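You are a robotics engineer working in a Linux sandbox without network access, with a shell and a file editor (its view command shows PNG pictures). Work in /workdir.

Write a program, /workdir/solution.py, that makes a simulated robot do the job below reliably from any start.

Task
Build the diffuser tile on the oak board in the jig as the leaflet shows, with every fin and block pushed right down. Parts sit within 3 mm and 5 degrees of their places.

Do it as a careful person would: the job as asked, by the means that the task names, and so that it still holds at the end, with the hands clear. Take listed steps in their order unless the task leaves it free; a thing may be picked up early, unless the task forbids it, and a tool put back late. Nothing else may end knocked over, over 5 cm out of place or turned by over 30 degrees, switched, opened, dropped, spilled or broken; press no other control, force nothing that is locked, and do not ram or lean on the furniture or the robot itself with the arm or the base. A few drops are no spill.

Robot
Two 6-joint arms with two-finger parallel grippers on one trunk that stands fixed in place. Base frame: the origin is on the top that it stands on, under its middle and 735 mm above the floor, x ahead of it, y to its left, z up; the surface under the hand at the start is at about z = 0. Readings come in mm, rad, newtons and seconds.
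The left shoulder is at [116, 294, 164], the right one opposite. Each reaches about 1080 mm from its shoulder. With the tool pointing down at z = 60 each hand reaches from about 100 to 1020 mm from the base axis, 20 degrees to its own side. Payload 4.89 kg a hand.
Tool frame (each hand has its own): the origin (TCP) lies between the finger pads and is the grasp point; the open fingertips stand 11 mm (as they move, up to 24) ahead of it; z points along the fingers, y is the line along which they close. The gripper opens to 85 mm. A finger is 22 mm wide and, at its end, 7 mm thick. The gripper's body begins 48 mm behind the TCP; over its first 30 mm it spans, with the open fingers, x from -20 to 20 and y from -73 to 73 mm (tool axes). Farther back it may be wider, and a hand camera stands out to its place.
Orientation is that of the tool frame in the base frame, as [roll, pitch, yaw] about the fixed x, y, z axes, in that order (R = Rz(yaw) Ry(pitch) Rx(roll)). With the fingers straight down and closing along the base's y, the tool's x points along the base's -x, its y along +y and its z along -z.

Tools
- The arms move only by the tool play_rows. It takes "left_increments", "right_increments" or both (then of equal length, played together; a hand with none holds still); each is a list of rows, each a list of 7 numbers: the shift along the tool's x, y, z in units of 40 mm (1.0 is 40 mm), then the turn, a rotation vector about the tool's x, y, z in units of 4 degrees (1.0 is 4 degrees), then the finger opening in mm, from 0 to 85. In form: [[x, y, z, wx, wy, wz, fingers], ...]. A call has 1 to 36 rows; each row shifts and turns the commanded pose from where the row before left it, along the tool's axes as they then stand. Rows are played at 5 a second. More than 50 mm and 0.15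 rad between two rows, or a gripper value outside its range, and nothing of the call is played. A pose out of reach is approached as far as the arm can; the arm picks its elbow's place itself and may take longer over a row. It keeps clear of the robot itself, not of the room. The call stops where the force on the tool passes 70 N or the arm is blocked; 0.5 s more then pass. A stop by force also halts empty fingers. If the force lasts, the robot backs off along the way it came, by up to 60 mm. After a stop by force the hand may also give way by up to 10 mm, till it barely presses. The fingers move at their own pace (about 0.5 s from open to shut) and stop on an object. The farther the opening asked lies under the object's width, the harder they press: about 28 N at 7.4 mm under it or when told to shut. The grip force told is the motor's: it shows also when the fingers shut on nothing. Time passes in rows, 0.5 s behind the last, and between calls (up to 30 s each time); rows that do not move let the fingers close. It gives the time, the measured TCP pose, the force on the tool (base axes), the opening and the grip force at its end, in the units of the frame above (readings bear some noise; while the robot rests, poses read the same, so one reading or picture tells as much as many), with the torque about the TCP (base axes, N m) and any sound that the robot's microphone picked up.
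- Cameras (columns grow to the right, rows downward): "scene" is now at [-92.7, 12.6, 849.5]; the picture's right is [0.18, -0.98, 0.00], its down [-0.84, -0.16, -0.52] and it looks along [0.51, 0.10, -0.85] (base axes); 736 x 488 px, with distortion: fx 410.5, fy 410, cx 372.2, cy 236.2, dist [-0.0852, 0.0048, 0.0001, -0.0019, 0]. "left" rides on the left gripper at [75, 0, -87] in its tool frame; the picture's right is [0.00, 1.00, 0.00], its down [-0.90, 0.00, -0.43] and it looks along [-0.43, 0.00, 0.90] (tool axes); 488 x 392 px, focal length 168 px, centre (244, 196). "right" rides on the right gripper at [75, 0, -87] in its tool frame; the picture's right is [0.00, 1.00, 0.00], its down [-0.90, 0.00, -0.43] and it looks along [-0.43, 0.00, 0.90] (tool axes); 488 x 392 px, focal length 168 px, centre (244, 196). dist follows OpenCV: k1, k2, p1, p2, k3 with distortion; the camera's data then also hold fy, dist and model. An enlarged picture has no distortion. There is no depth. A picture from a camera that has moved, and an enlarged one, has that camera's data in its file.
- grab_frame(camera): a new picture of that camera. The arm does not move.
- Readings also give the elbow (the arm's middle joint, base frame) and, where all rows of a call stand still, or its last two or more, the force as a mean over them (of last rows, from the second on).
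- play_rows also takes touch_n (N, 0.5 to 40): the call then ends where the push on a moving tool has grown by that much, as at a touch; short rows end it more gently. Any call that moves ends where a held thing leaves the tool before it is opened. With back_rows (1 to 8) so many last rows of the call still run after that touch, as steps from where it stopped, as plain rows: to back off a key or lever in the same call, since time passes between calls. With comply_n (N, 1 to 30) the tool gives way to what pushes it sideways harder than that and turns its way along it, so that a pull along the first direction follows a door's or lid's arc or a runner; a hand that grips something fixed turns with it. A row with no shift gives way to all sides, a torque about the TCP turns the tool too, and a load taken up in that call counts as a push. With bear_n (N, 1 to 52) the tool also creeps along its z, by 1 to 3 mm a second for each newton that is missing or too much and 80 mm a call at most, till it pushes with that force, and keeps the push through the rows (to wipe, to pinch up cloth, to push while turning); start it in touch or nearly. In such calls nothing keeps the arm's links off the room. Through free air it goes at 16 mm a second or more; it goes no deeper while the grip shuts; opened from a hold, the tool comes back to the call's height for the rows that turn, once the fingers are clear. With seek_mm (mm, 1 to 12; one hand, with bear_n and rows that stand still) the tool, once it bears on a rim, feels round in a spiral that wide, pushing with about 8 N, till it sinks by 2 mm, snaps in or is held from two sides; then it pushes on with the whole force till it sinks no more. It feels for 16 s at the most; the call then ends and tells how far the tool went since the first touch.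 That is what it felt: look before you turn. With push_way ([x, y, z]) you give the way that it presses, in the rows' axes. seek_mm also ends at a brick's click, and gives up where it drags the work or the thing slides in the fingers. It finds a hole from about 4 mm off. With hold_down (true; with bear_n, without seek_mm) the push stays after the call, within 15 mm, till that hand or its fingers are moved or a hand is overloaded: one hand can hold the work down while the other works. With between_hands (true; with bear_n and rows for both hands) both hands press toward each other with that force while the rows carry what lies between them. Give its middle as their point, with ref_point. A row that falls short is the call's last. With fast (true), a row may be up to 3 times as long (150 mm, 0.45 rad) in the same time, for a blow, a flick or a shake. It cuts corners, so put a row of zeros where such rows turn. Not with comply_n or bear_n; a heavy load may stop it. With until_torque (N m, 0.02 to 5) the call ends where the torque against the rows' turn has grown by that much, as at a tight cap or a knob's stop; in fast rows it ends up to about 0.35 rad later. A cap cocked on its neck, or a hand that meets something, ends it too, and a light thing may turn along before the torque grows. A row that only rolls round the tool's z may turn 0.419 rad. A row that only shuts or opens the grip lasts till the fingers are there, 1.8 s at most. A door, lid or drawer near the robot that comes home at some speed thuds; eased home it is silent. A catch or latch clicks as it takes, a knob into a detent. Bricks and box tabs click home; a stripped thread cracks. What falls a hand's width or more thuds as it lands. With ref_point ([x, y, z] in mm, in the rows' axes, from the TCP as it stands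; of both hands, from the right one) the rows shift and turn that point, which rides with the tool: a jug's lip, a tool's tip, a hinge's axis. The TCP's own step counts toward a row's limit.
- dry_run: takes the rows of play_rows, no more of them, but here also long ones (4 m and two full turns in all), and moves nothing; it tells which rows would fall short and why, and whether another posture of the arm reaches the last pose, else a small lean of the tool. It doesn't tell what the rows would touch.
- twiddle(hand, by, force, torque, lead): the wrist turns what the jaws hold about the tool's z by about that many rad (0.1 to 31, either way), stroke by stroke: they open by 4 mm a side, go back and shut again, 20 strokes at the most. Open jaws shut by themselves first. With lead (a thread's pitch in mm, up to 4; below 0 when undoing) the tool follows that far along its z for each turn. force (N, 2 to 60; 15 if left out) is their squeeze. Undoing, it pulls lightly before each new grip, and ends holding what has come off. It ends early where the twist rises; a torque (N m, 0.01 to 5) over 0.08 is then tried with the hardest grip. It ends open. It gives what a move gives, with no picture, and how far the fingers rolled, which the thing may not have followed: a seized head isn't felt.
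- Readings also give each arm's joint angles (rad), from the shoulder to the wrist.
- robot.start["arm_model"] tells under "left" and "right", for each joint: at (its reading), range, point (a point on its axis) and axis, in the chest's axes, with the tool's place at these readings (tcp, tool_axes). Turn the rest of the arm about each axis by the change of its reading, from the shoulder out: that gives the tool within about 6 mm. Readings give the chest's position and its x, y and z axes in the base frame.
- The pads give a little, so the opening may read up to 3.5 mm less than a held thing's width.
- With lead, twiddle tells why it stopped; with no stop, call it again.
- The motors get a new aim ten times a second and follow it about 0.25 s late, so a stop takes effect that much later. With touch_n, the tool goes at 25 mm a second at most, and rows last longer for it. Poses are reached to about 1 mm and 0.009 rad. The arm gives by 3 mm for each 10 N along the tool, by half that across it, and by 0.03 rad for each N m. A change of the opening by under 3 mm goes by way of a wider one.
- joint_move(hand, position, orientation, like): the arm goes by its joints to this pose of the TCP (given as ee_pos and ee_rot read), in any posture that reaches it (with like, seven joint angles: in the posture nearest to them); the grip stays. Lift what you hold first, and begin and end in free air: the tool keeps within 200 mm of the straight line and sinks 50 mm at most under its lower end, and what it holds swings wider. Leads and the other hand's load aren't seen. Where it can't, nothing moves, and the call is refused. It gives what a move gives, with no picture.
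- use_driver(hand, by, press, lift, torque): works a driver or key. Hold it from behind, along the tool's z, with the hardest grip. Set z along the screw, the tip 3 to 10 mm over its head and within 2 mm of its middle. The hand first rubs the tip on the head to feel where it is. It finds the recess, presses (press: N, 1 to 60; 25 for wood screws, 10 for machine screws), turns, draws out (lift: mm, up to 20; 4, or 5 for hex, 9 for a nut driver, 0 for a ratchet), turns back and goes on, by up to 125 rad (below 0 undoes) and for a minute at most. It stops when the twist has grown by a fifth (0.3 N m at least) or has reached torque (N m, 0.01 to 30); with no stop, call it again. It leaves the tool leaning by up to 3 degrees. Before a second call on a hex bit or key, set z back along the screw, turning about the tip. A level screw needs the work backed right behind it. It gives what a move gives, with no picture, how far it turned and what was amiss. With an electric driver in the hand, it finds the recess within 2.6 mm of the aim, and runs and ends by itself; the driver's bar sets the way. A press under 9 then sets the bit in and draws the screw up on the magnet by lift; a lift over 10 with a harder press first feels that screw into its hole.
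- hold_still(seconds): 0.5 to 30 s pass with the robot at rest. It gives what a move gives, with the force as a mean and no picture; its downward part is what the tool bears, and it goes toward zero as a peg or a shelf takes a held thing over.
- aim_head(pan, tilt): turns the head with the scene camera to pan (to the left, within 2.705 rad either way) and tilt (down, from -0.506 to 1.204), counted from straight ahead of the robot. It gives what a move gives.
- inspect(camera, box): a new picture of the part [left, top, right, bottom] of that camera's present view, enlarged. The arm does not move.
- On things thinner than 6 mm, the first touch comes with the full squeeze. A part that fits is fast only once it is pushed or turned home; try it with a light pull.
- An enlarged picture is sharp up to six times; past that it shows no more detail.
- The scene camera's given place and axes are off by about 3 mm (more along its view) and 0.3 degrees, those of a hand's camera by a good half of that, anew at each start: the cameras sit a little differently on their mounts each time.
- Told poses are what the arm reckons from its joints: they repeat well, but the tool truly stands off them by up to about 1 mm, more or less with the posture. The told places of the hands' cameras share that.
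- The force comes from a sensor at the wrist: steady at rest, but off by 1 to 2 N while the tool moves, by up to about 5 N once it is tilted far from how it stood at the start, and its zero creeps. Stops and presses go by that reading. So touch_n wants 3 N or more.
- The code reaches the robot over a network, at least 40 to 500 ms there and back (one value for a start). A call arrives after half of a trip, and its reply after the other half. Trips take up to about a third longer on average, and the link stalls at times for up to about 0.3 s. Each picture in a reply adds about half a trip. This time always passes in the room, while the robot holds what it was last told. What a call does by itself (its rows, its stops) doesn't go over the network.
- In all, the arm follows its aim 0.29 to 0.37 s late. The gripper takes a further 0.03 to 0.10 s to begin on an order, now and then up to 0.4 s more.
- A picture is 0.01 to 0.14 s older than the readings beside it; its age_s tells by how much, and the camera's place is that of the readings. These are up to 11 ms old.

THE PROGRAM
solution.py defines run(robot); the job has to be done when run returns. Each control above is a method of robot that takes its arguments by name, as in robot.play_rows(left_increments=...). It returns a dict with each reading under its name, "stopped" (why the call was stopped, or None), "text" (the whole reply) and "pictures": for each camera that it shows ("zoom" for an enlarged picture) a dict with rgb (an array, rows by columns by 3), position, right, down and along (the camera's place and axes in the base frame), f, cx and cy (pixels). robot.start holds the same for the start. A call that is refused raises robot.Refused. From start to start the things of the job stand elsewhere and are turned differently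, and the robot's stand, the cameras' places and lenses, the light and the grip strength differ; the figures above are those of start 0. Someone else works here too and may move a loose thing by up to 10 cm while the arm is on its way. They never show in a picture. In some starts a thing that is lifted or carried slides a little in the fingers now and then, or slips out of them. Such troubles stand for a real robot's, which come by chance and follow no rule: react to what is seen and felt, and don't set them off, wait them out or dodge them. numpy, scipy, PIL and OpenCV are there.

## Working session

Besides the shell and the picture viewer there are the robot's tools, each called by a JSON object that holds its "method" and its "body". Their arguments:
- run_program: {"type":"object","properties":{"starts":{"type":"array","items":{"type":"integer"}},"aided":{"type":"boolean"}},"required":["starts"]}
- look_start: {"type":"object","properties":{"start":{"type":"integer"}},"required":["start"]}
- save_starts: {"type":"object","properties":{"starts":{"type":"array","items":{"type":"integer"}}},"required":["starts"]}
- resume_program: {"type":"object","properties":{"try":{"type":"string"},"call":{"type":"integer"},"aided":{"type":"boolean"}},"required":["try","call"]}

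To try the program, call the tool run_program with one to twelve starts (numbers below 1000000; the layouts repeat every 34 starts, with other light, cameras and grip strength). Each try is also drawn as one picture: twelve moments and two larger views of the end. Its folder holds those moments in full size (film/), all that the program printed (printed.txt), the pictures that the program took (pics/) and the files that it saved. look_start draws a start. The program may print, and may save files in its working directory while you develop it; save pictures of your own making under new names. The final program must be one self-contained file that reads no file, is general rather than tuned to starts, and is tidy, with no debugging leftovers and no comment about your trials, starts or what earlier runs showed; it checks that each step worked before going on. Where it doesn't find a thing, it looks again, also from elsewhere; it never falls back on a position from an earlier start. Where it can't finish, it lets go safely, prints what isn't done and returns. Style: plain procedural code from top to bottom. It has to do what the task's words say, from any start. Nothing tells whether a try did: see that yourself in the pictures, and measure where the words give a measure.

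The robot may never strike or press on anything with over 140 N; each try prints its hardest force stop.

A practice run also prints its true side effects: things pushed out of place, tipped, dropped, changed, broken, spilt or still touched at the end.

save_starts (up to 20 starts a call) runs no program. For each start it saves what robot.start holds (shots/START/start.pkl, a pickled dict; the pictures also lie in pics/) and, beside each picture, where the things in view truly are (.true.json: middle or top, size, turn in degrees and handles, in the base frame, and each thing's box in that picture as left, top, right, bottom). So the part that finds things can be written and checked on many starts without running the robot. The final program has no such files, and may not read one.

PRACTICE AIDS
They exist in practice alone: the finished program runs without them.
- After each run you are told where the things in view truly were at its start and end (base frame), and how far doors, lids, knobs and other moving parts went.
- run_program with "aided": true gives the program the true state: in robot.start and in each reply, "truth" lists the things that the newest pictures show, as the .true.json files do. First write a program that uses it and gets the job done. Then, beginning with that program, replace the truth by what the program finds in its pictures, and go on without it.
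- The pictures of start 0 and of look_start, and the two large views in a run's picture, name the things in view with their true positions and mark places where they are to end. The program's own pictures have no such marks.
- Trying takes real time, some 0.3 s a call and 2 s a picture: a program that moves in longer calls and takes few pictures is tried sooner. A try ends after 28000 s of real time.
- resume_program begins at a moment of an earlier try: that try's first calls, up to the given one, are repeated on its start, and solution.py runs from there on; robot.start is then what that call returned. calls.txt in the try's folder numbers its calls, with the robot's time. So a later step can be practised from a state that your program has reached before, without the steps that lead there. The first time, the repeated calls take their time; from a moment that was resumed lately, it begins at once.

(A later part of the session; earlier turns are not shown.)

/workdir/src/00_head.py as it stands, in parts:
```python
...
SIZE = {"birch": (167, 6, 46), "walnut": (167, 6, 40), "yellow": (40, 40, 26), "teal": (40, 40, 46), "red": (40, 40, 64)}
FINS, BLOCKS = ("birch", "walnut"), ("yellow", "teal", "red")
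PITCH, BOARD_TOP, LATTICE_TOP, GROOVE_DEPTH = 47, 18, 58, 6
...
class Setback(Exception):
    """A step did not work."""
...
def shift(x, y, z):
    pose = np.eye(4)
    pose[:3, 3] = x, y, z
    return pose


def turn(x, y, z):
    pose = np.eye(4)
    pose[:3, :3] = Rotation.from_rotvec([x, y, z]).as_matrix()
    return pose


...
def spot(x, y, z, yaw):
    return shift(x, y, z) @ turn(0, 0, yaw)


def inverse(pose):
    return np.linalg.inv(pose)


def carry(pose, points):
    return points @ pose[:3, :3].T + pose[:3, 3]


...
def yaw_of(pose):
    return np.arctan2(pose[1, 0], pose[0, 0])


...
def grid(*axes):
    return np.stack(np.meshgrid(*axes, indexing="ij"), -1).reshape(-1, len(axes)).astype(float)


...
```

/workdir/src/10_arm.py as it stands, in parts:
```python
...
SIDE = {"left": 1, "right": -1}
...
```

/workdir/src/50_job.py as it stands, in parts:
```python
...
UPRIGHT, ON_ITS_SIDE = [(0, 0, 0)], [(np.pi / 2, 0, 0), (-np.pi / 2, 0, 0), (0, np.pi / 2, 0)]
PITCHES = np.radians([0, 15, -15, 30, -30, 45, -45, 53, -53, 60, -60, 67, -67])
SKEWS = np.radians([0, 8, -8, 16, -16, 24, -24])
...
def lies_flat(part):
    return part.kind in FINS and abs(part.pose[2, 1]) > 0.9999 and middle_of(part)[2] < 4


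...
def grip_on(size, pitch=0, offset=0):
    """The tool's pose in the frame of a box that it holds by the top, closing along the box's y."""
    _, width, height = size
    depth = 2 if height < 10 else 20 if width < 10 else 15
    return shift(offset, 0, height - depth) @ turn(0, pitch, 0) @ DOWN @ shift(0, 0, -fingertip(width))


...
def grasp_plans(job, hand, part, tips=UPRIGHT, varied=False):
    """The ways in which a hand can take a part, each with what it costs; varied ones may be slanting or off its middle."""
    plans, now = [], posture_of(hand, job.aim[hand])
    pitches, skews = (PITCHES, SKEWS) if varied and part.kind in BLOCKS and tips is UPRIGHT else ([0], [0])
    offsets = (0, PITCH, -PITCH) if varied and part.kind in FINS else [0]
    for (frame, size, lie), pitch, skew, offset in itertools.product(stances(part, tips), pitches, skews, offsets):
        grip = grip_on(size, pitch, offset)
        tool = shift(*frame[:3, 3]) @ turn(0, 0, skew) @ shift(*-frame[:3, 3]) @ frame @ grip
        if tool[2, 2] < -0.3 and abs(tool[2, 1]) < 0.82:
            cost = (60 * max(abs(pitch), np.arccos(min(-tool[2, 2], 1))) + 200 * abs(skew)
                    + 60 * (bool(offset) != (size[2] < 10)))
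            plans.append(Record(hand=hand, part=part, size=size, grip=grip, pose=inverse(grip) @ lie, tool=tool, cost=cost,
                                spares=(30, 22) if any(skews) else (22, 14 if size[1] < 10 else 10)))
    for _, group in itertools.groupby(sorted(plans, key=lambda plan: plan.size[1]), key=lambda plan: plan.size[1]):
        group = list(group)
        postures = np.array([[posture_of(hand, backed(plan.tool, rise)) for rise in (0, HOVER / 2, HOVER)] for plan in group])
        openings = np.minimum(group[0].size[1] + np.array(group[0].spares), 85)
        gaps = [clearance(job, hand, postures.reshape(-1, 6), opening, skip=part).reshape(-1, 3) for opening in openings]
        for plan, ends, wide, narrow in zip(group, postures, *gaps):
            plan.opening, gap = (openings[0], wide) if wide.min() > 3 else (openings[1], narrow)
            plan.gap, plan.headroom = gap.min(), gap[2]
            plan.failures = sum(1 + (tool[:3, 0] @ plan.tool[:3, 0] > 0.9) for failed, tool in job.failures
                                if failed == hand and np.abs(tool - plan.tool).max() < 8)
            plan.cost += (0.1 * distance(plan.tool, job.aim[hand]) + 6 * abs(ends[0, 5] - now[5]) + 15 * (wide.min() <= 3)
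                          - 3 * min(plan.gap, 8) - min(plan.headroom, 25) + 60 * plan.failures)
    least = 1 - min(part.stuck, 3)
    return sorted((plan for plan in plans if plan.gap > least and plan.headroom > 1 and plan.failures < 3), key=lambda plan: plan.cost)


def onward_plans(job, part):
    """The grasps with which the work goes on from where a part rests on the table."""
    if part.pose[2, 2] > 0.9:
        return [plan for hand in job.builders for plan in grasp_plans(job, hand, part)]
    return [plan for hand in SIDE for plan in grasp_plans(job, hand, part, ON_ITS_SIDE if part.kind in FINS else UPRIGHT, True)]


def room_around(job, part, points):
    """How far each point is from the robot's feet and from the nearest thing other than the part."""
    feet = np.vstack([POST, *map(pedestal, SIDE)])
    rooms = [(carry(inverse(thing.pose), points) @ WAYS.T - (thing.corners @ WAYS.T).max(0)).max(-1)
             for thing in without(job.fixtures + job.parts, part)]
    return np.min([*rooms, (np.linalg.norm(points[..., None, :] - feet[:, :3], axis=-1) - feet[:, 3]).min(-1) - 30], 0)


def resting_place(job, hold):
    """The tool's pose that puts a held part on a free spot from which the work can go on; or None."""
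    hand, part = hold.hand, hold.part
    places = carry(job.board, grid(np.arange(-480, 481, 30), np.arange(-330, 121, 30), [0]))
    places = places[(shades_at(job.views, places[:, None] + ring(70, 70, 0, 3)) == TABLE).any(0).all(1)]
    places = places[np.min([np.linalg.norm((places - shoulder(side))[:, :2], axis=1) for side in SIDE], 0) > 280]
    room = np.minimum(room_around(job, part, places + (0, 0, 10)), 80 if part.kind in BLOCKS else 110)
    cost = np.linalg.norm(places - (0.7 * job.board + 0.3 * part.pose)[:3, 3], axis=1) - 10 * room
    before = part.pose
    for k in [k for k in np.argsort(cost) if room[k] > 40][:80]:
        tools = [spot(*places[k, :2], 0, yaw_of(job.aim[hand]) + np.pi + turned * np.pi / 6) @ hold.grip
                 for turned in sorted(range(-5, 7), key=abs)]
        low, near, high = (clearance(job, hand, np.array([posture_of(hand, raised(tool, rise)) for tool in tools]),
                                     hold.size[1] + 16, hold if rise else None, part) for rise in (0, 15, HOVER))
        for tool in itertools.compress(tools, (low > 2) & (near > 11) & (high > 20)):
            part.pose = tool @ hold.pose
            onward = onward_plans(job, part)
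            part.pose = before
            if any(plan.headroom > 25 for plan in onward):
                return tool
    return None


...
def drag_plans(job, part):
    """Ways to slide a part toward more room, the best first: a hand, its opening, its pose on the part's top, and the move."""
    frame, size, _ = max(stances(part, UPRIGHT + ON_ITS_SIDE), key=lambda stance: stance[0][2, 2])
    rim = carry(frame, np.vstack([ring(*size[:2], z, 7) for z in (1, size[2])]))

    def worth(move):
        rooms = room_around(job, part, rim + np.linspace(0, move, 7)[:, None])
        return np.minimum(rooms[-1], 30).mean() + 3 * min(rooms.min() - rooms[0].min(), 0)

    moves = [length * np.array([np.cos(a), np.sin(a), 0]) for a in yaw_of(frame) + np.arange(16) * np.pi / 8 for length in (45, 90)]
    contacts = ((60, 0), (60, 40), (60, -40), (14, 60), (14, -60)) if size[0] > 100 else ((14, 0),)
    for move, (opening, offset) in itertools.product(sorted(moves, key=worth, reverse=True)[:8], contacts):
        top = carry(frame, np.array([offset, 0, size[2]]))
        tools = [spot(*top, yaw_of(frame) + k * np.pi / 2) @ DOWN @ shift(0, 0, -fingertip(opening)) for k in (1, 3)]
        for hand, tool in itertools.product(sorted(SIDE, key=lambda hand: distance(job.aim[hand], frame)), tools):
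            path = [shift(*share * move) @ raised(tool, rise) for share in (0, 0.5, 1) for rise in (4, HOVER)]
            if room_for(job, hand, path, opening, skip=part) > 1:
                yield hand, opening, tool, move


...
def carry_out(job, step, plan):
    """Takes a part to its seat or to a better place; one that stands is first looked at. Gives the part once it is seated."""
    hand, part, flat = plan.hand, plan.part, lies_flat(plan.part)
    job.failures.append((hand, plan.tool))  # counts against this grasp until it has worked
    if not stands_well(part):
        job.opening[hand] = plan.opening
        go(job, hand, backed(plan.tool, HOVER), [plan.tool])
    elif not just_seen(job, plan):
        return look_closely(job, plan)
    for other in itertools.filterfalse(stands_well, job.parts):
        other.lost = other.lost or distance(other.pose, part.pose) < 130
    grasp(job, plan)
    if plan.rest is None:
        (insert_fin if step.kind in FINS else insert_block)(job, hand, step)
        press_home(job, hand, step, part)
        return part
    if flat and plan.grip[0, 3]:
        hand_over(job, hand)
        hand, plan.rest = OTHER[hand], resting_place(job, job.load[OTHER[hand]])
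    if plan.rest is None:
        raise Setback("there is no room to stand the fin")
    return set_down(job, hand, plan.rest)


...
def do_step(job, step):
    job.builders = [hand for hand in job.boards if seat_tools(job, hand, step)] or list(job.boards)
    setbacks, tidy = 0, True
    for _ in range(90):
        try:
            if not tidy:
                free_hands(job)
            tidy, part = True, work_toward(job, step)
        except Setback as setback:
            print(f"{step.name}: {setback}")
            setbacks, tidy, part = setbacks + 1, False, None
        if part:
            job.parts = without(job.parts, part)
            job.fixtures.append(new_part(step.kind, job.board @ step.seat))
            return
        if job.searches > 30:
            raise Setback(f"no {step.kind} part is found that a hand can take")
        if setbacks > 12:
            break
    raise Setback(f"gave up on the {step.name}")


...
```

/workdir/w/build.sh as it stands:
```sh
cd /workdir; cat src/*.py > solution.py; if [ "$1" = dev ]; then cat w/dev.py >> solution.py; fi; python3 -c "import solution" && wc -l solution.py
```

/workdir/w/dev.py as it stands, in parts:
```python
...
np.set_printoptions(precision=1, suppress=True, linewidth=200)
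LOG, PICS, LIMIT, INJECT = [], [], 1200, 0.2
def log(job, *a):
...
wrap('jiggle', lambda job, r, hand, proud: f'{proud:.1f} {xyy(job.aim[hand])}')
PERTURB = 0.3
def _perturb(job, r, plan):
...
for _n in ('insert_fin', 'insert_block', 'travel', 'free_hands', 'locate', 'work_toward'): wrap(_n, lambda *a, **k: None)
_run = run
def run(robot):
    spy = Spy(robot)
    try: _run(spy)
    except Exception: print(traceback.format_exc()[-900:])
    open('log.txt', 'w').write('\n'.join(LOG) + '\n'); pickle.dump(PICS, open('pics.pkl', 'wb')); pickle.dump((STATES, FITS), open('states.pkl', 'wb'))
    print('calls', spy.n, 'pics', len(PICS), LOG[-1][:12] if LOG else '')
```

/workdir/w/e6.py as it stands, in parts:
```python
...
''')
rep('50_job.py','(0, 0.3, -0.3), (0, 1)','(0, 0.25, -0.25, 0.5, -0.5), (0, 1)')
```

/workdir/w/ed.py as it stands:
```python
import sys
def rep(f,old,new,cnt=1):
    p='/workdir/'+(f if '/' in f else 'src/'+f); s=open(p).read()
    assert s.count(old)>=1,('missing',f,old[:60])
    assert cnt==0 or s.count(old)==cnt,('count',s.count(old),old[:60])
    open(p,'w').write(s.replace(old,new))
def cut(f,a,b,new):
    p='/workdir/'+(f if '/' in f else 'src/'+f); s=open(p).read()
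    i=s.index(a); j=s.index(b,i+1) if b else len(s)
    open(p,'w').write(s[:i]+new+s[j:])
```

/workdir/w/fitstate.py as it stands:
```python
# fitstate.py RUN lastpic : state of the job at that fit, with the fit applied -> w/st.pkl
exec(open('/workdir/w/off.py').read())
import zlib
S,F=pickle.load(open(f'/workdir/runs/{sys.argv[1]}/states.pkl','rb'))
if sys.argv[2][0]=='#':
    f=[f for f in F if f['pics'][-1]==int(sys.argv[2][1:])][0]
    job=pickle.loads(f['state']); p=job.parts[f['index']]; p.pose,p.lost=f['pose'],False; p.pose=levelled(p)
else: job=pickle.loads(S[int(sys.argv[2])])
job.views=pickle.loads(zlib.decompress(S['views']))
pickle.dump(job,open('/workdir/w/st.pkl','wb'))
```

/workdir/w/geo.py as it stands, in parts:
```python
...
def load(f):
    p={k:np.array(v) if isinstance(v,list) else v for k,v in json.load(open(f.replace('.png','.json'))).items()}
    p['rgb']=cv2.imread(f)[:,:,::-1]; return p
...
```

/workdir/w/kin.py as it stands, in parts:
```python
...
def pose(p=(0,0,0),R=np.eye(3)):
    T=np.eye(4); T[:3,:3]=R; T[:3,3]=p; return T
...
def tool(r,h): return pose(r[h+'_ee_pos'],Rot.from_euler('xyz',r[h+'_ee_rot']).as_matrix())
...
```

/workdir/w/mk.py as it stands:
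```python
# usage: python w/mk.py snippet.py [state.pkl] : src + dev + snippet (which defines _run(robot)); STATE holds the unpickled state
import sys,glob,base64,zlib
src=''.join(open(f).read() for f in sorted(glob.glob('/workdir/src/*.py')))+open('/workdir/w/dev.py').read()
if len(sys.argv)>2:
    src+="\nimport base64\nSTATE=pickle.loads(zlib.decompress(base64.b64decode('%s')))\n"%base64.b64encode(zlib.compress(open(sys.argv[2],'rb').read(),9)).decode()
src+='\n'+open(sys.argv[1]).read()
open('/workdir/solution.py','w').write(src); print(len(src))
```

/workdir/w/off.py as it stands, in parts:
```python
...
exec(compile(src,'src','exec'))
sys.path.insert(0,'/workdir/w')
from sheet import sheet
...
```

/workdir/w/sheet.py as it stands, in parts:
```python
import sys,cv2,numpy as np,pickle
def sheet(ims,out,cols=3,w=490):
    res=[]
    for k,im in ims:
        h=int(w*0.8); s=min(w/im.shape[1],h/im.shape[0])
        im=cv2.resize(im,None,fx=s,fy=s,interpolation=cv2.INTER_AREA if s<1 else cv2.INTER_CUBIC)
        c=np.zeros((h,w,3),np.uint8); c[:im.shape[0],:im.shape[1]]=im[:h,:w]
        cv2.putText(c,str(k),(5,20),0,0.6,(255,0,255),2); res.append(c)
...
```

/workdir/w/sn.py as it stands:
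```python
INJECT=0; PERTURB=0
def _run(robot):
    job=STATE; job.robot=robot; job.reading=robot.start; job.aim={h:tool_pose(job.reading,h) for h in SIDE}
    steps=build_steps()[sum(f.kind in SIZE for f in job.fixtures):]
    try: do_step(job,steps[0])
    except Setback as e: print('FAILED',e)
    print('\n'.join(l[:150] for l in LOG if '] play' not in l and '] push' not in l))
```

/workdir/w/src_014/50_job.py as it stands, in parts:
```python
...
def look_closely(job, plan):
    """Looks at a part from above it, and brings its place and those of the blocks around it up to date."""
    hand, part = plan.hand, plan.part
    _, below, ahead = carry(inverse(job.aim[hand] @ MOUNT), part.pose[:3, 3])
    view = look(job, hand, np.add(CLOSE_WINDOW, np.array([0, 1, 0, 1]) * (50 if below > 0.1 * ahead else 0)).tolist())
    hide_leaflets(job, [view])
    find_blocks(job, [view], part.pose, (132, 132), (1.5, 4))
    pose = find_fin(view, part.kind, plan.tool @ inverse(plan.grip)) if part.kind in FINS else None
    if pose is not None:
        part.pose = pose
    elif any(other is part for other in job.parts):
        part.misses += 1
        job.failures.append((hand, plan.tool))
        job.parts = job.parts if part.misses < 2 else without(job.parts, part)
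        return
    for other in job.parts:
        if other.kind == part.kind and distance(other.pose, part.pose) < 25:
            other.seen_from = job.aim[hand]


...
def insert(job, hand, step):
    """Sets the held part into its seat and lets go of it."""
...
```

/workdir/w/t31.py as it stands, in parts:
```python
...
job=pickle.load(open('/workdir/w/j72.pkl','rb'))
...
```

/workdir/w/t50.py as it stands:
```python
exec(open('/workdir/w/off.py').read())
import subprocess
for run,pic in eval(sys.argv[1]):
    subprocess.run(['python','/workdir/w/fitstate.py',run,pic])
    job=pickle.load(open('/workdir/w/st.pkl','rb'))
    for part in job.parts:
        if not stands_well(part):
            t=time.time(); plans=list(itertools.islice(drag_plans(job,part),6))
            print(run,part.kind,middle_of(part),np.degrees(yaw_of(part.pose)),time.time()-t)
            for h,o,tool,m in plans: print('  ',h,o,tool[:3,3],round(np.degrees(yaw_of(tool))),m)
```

```bash
cd /workdir; cat > w/e1.py <<'EOF'
import sys; sys.path.insert(0,'/workdir/w')
from ed import *
rep('50_job.py','''    depth = 2 if height < 10 else 20 if width < 10 else 15''','''    depth = 2 - 10 * abs(pitch) if height < 10 else 20 if width < 10 else 15''')
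rep('50_job.py','''    pitches, skews = (PITCHES, SKEWS) if varied and part.kind in BLOCKS and tips is UPRIGHT else ([0], [0])
    offsets = (0, PITCH, -PITCH) if varied and part.kind in FINS else [0]
''','''    pitches, skews, offsets = [0], [0], [0]
    if varied and part.kind in FINS:
        pitches, offsets = PITCHES[:5], (0, PITCH, -PITCH)
    elif varied and tips is UPRIGHT:
        pitches, skews = PITCHES, SKEWS
''')
rep('50_job.py','''            cost = (60 * max(abs(pitch), np.arccos(min(-tool[2, 2], 1))) + 200 * abs(skew)
                    + 60 * (bool(offset) != (size[2] < 10)))
            plans.append(Record(hand=hand, part=part, size=size, grip=grip, pose=inverse(grip) @ lie, tool=tool, cost=cost,
                                spares=(30, 22) if any(skews) else (22, 14 if size[1] < 10 else 10)))''',
'''            cost = (60 * max(abs(pitch), np.arccos(min(-tool[2, 2], 1))) + 200 * abs(skew)
                    + 60 * (bool(offset) != (size[2] < 10)) + 250 * abs(pitch) * (part.kind in FINS))
            plans.append(Record(hand=hand, part=part, size=size, grip=grip, pose=inverse(grip) @ lie, tool=tool, cost=cost,
                                spares=(30, 22) if any(skews) else (22, 14 if size[1] < 10 else 10),
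                                to_pass=lies_flat(part) and offset and not pitch))''')
rep('50_job.py','''    hand, part, flat = plan.hand, plan.part, lies_flat(plan.part)
''','''    hand, part = plan.hand, plan.part
''')
rep('50_job.py','''    if flat and plan.grip[0, 3]:''','''    if plan.to_pass:''')
EOF
python w/e1.py
cat > w/t52.py <<'EOF'
# coverage of flat fin grasps about the board
exec(open('/workdir/w/off.py').read())
import zlib
S,F=pickle.load(open(f'/workdir/runs/{sys.argv[1]}/states.pkl','rb'))
views=pickle.loads(zlib.decompress(S['views']))
keys=sorted(k for k in S if k!='views'); job=pickle.loads(S[keys[int(sys.argv[2])]]); job.views=views; job.failures=[]
hand=[h for h in SIDE if job.load[h]]; p=job.load[hand[0]].part if hand else job.parts[0]; job.load={h:None for h in SIDE}
print(p.kind, len(job.fixtures))
half=np.array(SIZE[p.kind])/2; t0=time.time()
for y in range(270,-241,-45):
    line=''
    for x in range(-360,361,45):
        s=''
        for yaw in (0,np.pi/2):
            p.pose=job.board@spot(x,y,3,yaw)@turn(np.pi/2,0,0)@shift(0,0,-half[2])
            pts=carry(p.pose,grid(np.linspace(-83,83,9),[0],(0,2*half[2])))
            if room_around(job,p,pts).min()<0: s+='.'; continue
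            pl=[q for h in SIDE for q in grasp_plans(job,h,p,ON_ITS_SIDE,True)]
            s+= 'o' if any(q.to_pass for q in pl) else 'p' if pl else 'X'
        line+=s+' '
    print(f'{y:5d}',line)
print(time.time()-t0)
EOF
python w/t52.py 032_start5095 5 & python w/t52.py 031_start5008 0 > w/o2.txt; wait; cat w/o2.txt
```

```text
walnut 14
  270 .. .. .. .. .. .. .. .. .X .o .. .. .. .. .. .. .. 
  225 .. .. .. .. .. .. .. .. .o .p .. .. .. .. .. .. .. 
  180 .. .. .. .. .. .. .. .. .o .p .X .. .. .. .. .. .. 
  135 .. .. .. .. .. .. .. .. o. .. .. .. .. .. .. .. .. 
   90 .. .. .. o. .. .. .. .. .. .. .. .. .. X. .. .. .. 
   45 .. .. .. o. o. .o .. .. .. .. .. .p o. o. .. .. .. 
    0 .. .. .. .. .. .o .. .. .. .. .. .o .. .. .. .. .. 
  -45 .o .. .. .. .. .o .. .. .. .. .. .X .. .. .. .. .. 
  -90 .o .. .. .. .. .o .. .. .. .. .. .o .. .. .. .. .. 
 -135 .. .. .. .. .. .o o. o. o. o. .. .o .. .. .. .. .. 
 -180 o. o. .. o. o. oo oo oo oo oo o. oo o. o. o. po o. 
 -225 .. .. .o oo oo oo oo oo oo oo oo oo oo o. o. oo o. 
6.665838956832886
birch 10
  270 .. .. .. .. .. .. .. .. .. .. .. .. .. .. .. .. .. 
  225 .. .. .. .. .. .. .. .. .. .. .. .. .. .. .. .. .. 
  180 .. .. .. .. .. .. .. .. .. .. .. .. .. .. .. .. .. 
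  135 .. .. .. X. X. X. o. o. o. .. .. .. .. .. .. .. .. 
   90 .. o. o. o. oo .o .. .. .. .. .. .. X. X. .. .. .. 
   45 o. po o. o. o. .. .. .. .. .. .. .. o. X. .. .. .. 
    0 .. .. .. .. .. .. .. .. .. .. .. .. .. .. .. .. .. 
  -45 .. .. .. .. .. .. .. .. .. .. .. .. .. .. .. .X .. 
  -90 .. .. .. .. .. .. .. .. .. .. .. .. .. .. .. .X .. 
 -135 .. .. .. .. .. .o o. o. o. o. o. p. .. .. .. oX oo 
 -180 .. .. .. o. o. oo oo oo oo oo oo o. .. .. .. oo oo 
 -225 .. .. .p o. o. oo oo oo oo oo oo oo .o .. .. oo oo 
6.356594562530518
```

```bash
cd /workdir; cat > w/e1.py <<'EOF'
import sys; sys.path.insert(0,'/workdir/w')
from ed import *
cut('50_job.py','def onward_plans','def room_around','''def onward_plans(job, part, pose):
    """The grasps with which the work would go on if a part rested in this pose."""
    before, part.pose = part.pose, pose
    if pose[2, 2] > 0.9:
        plans = [plan for hand in job.builders for plan in grasp_plans(job, hand, part)]
    else:
        plans = [plan for hand in SIDE for plan in grasp_plans(job, hand, part, ON_ITS_SIDE if part.kind in FINS else UPRIGHT, True)]
    part.pose = before
    return plans


''')
rep('50_job.py','''    before = part.pose
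    for k in''','''    for k in''')
rep('50_job.py','''            part.pose = tool @ hold.pose
            onward = onward_plans(job, part)
            part.pose = before
            if any(plan.headroom > 25 for plan in onward):
''','''            if any(plan.headroom > 25 and (plan.to_pass or not plan.pitch or part.kind in BLOCKS)
                   for plan in onward_plans(job, part, tool @ hold.pose)):
''')
cut('50_job.py','    def worth(move):','    contacts = (','''    moves = []
    for angle, length in grid(yaw_of(frame) + np.arange(16) * np.pi / 8, (45, 90)):
        move = length * np.array([np.cos(angle), np.sin(angle), 0])
        rooms = room_around(job, part, rim + np.linspace(0, move, 7)[:, None])
        if rooms.min() > min(rooms[0].min(), 0) - 4:
            moves.append((np.minimum(rooms[-1], 30).mean() + 30 * bool(onward_plans(job, part, shift(*move) @ part.pose)), move))
    moves.sort(key=lambda option: -option[0])
''')
rep('50_job.py','''    for move, (opening, offset) in itertools.product(sorted(moves, key=worth, reverse=True)[:8], contacts):''','''    for (_, move), (opening, offset) in itertools.product(moves, contacts):''')
EOF
python w/e1.py; grep -n "to_pass\|headroom" src/50_job.py
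```

```text
59:                                to_pass=lies_flat(part) and offset and not pitch))
67:            plan.gap, plan.headroom = gap.min(), gap[2]
71:                          - 3 * min(plan.gap, 8) - min(plan.headroom, 25) + 60 * plan.failures)
73:    return sorted((plan for plan in plans if plan.gap > least and plan.headroom > 1 and plan.failures < 3), key=lambda plan: plan.cost)
109:            if any(plan.headroom > 25 and (plan.to_pass or not plan.pitch or part.kind in BLOCKS)
436:    if plan.to_pass:
```

```bash
cd /workdir; cat > w/e1.py <<'EOF'
import sys; sys.path.insert(0,'/workdir/w')
from ed import *
rep('50_job.py','''            if any(plan.headroom > 25 and (plan.to_pass or not plan.pitch or part.kind in BLOCKS)
                   for plan in onward_plans(job, part, tool @ hold.pose)):
''','''            if any(plan.headroom > 25 and (plan.to_pass or plan.size[2] > 10) for plan in onward_plans(job, part, tool @ hold.pose)):
''')
EOF
python w/e1.py; python w/t50.py "[('032_start5014','#27'),('032_start5095','#31')]"; python w/fitstate.py 032_start5014 '#27'; python w/mk.py w/sn.py w/st.pkl
```

```text
032_start5014 birch [418.4 -39.6  14.9] -87.4392738353791 1.801175594329834
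   left 60 [415.6   0.2  37.6] 3 [ 66.4 -60.7   0. ]
   left 14 [414.7  20.2  42.9] 3 [ 66.4 -60.7   0. ]
   left 14 [414.7  20.2  42.9] -177 [ 66.4 -60.7   0. ]
   left 60 [415.6   0.2  37.6] 3 [ 84.6 -30.7   0. ]
   left 60 [415.6   0.2  37.6] -177 [ 84.6 -30.7   0. ]
   left 14 [414.7  20.2  42.9] 3 [ 84.6 -30.7   0. ]
032_start5095 walnut [393.2  94.8   3. ] -91.70670741830358 0.32061100006103516
   left 60 [393.2  94.8  25. ] 178 [ 2.7 90.   0. ]
   left 60 [393.2  94.8  25. ] -2 [ 2.7 90.   0. ]
   left 60 [392.   54.9  25. ] 178 [ 2.7 90.   0. ]
   left 60 [392.   54.9  25. ] -2 [ 2.7 90.   0. ]
   left 60 [394.4 134.8  25. ] 178 [ 2.7 90.   0. ]
   left 60 [394.4 134.8  25. ] -2 [ 2.7 90.   0. ]
150800
```

{"method": "resume_program", "body": {"try": "032_start5014", "call": 96, "aided": true}}

```text
start 5014: the program ran to its end; ended at 430 s after 71 calls; force stops 0; side effects: none; picture: runs/034_start5014/film.png
truly, at the start (base frame, mm): birch fin middle [733.0, 117.0, 29.0], turned -166.0 degrees; walnut fin middle [382.0, 62.0, 26.0], turned -93.0 degrees; birch fin middle [741.0, 82.0, 29.0], turned -166.0 degrees; walnut fin middle [347.0, 64.0, 26.0], turned -93.0 degrees; birch fin middle [750.0, 47.0, 29.0], turned -166.0 degrees; walnut fin middle [311.0, 66.0, 26.0], turned -93.0 degrees; birch fin middle [759.0, 12.0, 29.0], turned -166.0 degrees; walnut fin middle [275.0, 68.0, 26.0], turned -93.0 degrees; medium teal block middle [281.0, 209.0, 23.0], turned -144.0 degrees; short yellow block middle [947.0, 183.0, 13.0], turned -151.0 degrees; tall red block middle [87.0, 138.0, 32.0], turned 94.0 degrees; short yellow block middle [924.0, -47.0, 13.0], turned 173.0 degrees; tall red block middle [214.0, 12.0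, 32.0], turned 137.0 degrees; medium teal block middle [115.0, 20.0, 23.0], turned -157.0 degrees; tall red block middle [887.0, 80.0, 32.0], turned 164.0 degrees; medium teal block middle [202.0, 178.0, 23.0], turned -176.0 degrees
truly, at the end (base frame, mm): birch fin middle [530.0, 4.0, 35.0], turned -180.0 degrees; walnut fin middle [380.0, 59.0, 26.0], turned -93.0 degrees; birch fin middle [741.0, 82.0, 29.0], turned -166.0 degrees; walnut fin middle [347.0, 64.0, 26.0], turned -93.0 degrees; birch fin middle [750.0, 47.0, 29.0], turned -166.0 degrees; walnut fin middle [311.0, 66.0, 26.0], turned -93.0 degrees; birch fin middle [759.0, 12.0, 29.0], turned -166.0 degrees; walnut fin middle [275.0, 68.0, 26.0], turned -93.0 degrees; medium teal block middle [281.0, 209.0, 23.0], turned -144.0 degrees; tall red block middle [87.0, 138.0, 32.0], turned 94.0 degrees; short yellow block middle [924.0, -47.0, 13.0], turned 173.0 degrees; tall red block middle [214.0, 12.0, 32.0], turned 137.0 degrees; medium teal block middle [115.0, 20.0, 23.0], turned -157.0 degrees; medium teal block middle [202.0, 178.0, 23.0], turned -176.0 degrees; short yellow block middle [210.0, 328.0, 13.0], turned 127.0 degrees; grooved oak board middle [530.0, 75.0, 9.0], turned -180.0 degrees
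[  5  262.1] drag birch to [ 484.8 -100.4   14.9] TRUE {'name': 'birch fin', 'centre': [474.0, -93.0, 13.0], 'size': [167.0, 6.0, 46.0], 'yaw': -90.0,
[ 14  278.7] fit_part #2 birch score 0.77 mid [474.8 -93.4  12.9] yaw 90 tilt 91 TRUE ([474.0, -93.0, 13.0], -90.0, 90)
[ 20  299.9] grasp l birch [167.  46.   6.] (475.2,-44.2,31.4,-90.2) tilt 8 open 68.0 gap 15 w 46.0 RELAY
[ 26  314.5] set_down l (561.0,328.4,27.3,-122.8)
[ 32  321.9] fit_part #5 birch score 0.92 mid [534.1 284.7   3.6] yaw 57 tilt 89 TRUE ([534.0, 285.0, 3.0], -123.0, 90)
[ 39  345.1] grasp l birch [167.  46.   6.] (559.6,324.6,22.5,57.0) tilt 0 open 68.0 gap 8 w 46.0 RELAY
[ 46  369.2] hand_over from left true-held [ 1.6 -0.4 -0.8] tilt 45 z[337.0, 375.0]
[ 52  391.1] set_down r (442.6,314.5,49.9,151.4)
[ 56  401.1] look_closely #6 l b(442.2,316.1,0.0,-28.5) err[ 0.2  0.1 -0. ] 1
[ 60  410.6] grasp l birch [167.   6.  46.] (442.2,316.1,49.9,151.5) tilt 0 open 28.0 gap 25 w 6.0 
[ 71  429.6] press_home birch fin 1 done
calls 71 pics 7 [ 71  429.6]
```

```bash
cd /workdir; python w/fitstate.py 032_start5095 '#31'; python w/mk.py w/sn.py w/st.pkl
```

```text
149564
```

{"method": "resume_program", "body": {"try": "032_start5095", "call": 183, "aided": true}}

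```text
start 5095: the program ran to its end; ended at 629 s after 111 calls; force stops 0; side effects: none; picture: runs/035_start5095/film.png
truly, at the start (base frame, mm): birch fin middle [774.0, 185.0, 29.0], turned -180.0 degrees; walnut fin middle [357.0, 128.0, 26.0], turned -91.0 degrees; birch fin middle [774.0, 149.0, 29.0], turned -180.0 degrees; walnut fin middle [321.0, 128.0, 26.0], turned -91.0 degrees; birch fin middle [774.0, 113.0, 29.0], turned -180.0 degrees; walnut fin middle [285.0, 129.0, 26.0], turned -91.0 degrees; birch fin middle [775.0, 77.0, 29.0], turned -180.0 degrees; walnut fin middle [249.0, 129.0, 26.0], turned -91.0 degrees; medium teal block middle [173.0, 91.0, 23.0], turned 159.0 degrees; short yellow block middle [888.0, 300.0, 13.0], turned -143.0 degrees; tall red block middle [101.0, 119.0, 32.0], turned -159.0 degrees; short yellow block middle [898.0, 12.0, 13.0], turned 180.0 degrees; tall red block middle [195.0, 10.0, 32.0], turned -95.0 degrees; medium teal block middle [101.0, 50.0, 23.0], turned -51.0 degrees; tall red block middle [968.0, 90.0, 32.0], turned 81.0 degrees; medium teal block middle [179.0, 178.0, 23.0], turned 146.0 degrees
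truly, at the end (base frame, mm): birch fin middle [530.0, 146.0, 35.0], turned 180.0 degrees; walnut fin middle [601.0, 75.0, 38.0], turned -90.0 degrees; birch fin middle [530.0, 99.0, 35.0], turned 180.0 degrees; walnut fin middle [554.0, 75.0, 38.0], turned -90.0 degrees; birch fin middle [530.0, 52.0, 35.0], turned 180.0 degrees; walnut fin middle [507.0, 75.0, 38.0], turned -90.0 degrees; birch fin middle [530.0, 5.0, 35.0], turned 180.0 degrees; walnut fin middle [249.0, 129.0, 26.0], turned -91.0 degrees; medium teal block middle [173.0, 91.0, 23.0], turned 159.0 degrees; short yellow block middle [888.0, 300.0, 13.0], turned -143.0 degrees; tall red block middle [101.0, 119.0, 32.0], turned -159.0 degrees; short yellow block middle [898.0, 12.0, 13.0], turned 180.0 degrees; tall red block middle [195.0, 10.0, 32.0], turned -95.0 degrees; medium teal block middle [101.0, 50.0, 23.0], turned -51.0 degrees; medium teal block middle [179.0, 178.0, 23.0], turned 146.0 degrees; short yellow block middle [281.0, 386.0, 13.0], turned 26.0 degrees
walnut fin 3: the fingers did not close on the walnut part
walnut fin 3: the fingers did not close on the walnut part
walnut fin 3: the fingers did not close on the walnut part
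walnut fin 3: the fingers did not close on the walnut part
walnut fin 3: stopped in row 3 (left hand): the held thing left the tool; the commanded pose is now the measured one
[  7  373.7] SETBACK in grasp the fingers did not close on the walnut part [('left', '(392.3,47.6,33.8,88.5)', 28.4)]
[ 15  385.6] fit_part #2 walnut score 0.85 mid [393.2  94.7   2.7] yaw -92 tilt 89 TRUE ([393.0, 95.0, 3.0], -92.0, 90)
[ 22  406.2] SETBACK in grasp the fingers did not close on the walnut part [('left', '(392.2,47.6,33.2,-91.4)', 27.5)]
[ 30  416.7] fit_part #5 walnut score 0.85 mid [393.   94.5   3.4] yaw 88 tilt 91 TRUE ([393.0, 95.0, 3.0], -92.0, 90)
[ 37  442.7] SETBACK in grasp the fingers did not close on the walnut part [('right', '(391.8,54.1,32.4,-92.0)', 28.1)]
[ 46  460.2] fit_part #8 walnut score 0.87 mid [392.9  94.3   3.3] yaw -92 tilt 89 TRUE ([393.0, 95.0, 3.0], -92.0, 90)
[ 54  485.6] SETBACK in grasp the fingers did not close on the walnut part [('right', '(392.4,53.7,33.5,88.5)', 28.1)]
[ 63  503.0] fit_part #11 walnut score 0.85 mid [393.3  94.8   3.1] yaw -92 tilt 90 TRUE ([393.0, 95.0, 3.0], -92.0, 90)
[ 67  523.3] SETBACK in play stopped in row 3 (left hand): the held thing left the tool; the commanded pose is now the measured one [('left', '(396.3,
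[ 74  534.5] fit_part #14 walnut score 0.84 mid [396.2 182.4   3.2] yaw 89 tilt 89 TRUE ([396.0, 183.0, 3.0], -92.0, 90)
[ 81  557.0] grasp l walnut [167.  40.   6.] (397.9,229.2,23.0,88.5) tilt 0 open 62.0 gap 7 w 40.0 RELAY
[ 89  576.3] hand_over from left true-held [ 0.5 -0.2  0.6] tilt 45 z[337.0, 369.0]
[ 95  594.4] set_down r (441.0,315.0,43.9,151.4)
[ 98  603.0] look_closely #15 l w(441.2,314.2,0.0,-28.9) err[ 0.2 -0.8 -0. ] 0
[103  612.7] grasp l walnut [167.   6.  40.] (441.2,314.2,43.9,151.1) tilt 0 open 28.0 gap 19 w 6.1 
[111  628.8] press_home walnut fin 3 done
calls 111 pics 16 [111  628.8]
```

```bash
cd /workdir; cat > w/e1.py <<'EOF'
import sys; sys.path.insert(0,'/workdir/w')
from ed import *
rep('50_job.py','for _ in range(90):','for _ in range(120):')
rep('50_job.py','if setbacks > 12:','if setbacks > 18:')
rep('w/dev.py','''_run = run
''','''_run = run
ONLY = FINS
_do_step = do_step
def do_step(job, step):
    if ONLY and step.kind not in ONLY: raise Setback('dev stop')
    return _do_step(job, step)
''')
rep('w/dev.py','1200, 0.2','1200, 0.33')
rep('w/dev.py','PERTURB = 0.3','PERTURB = 0')
EOF
python w/e1.py; sh w/build.sh dev
```

```text
1646 solution.py
```

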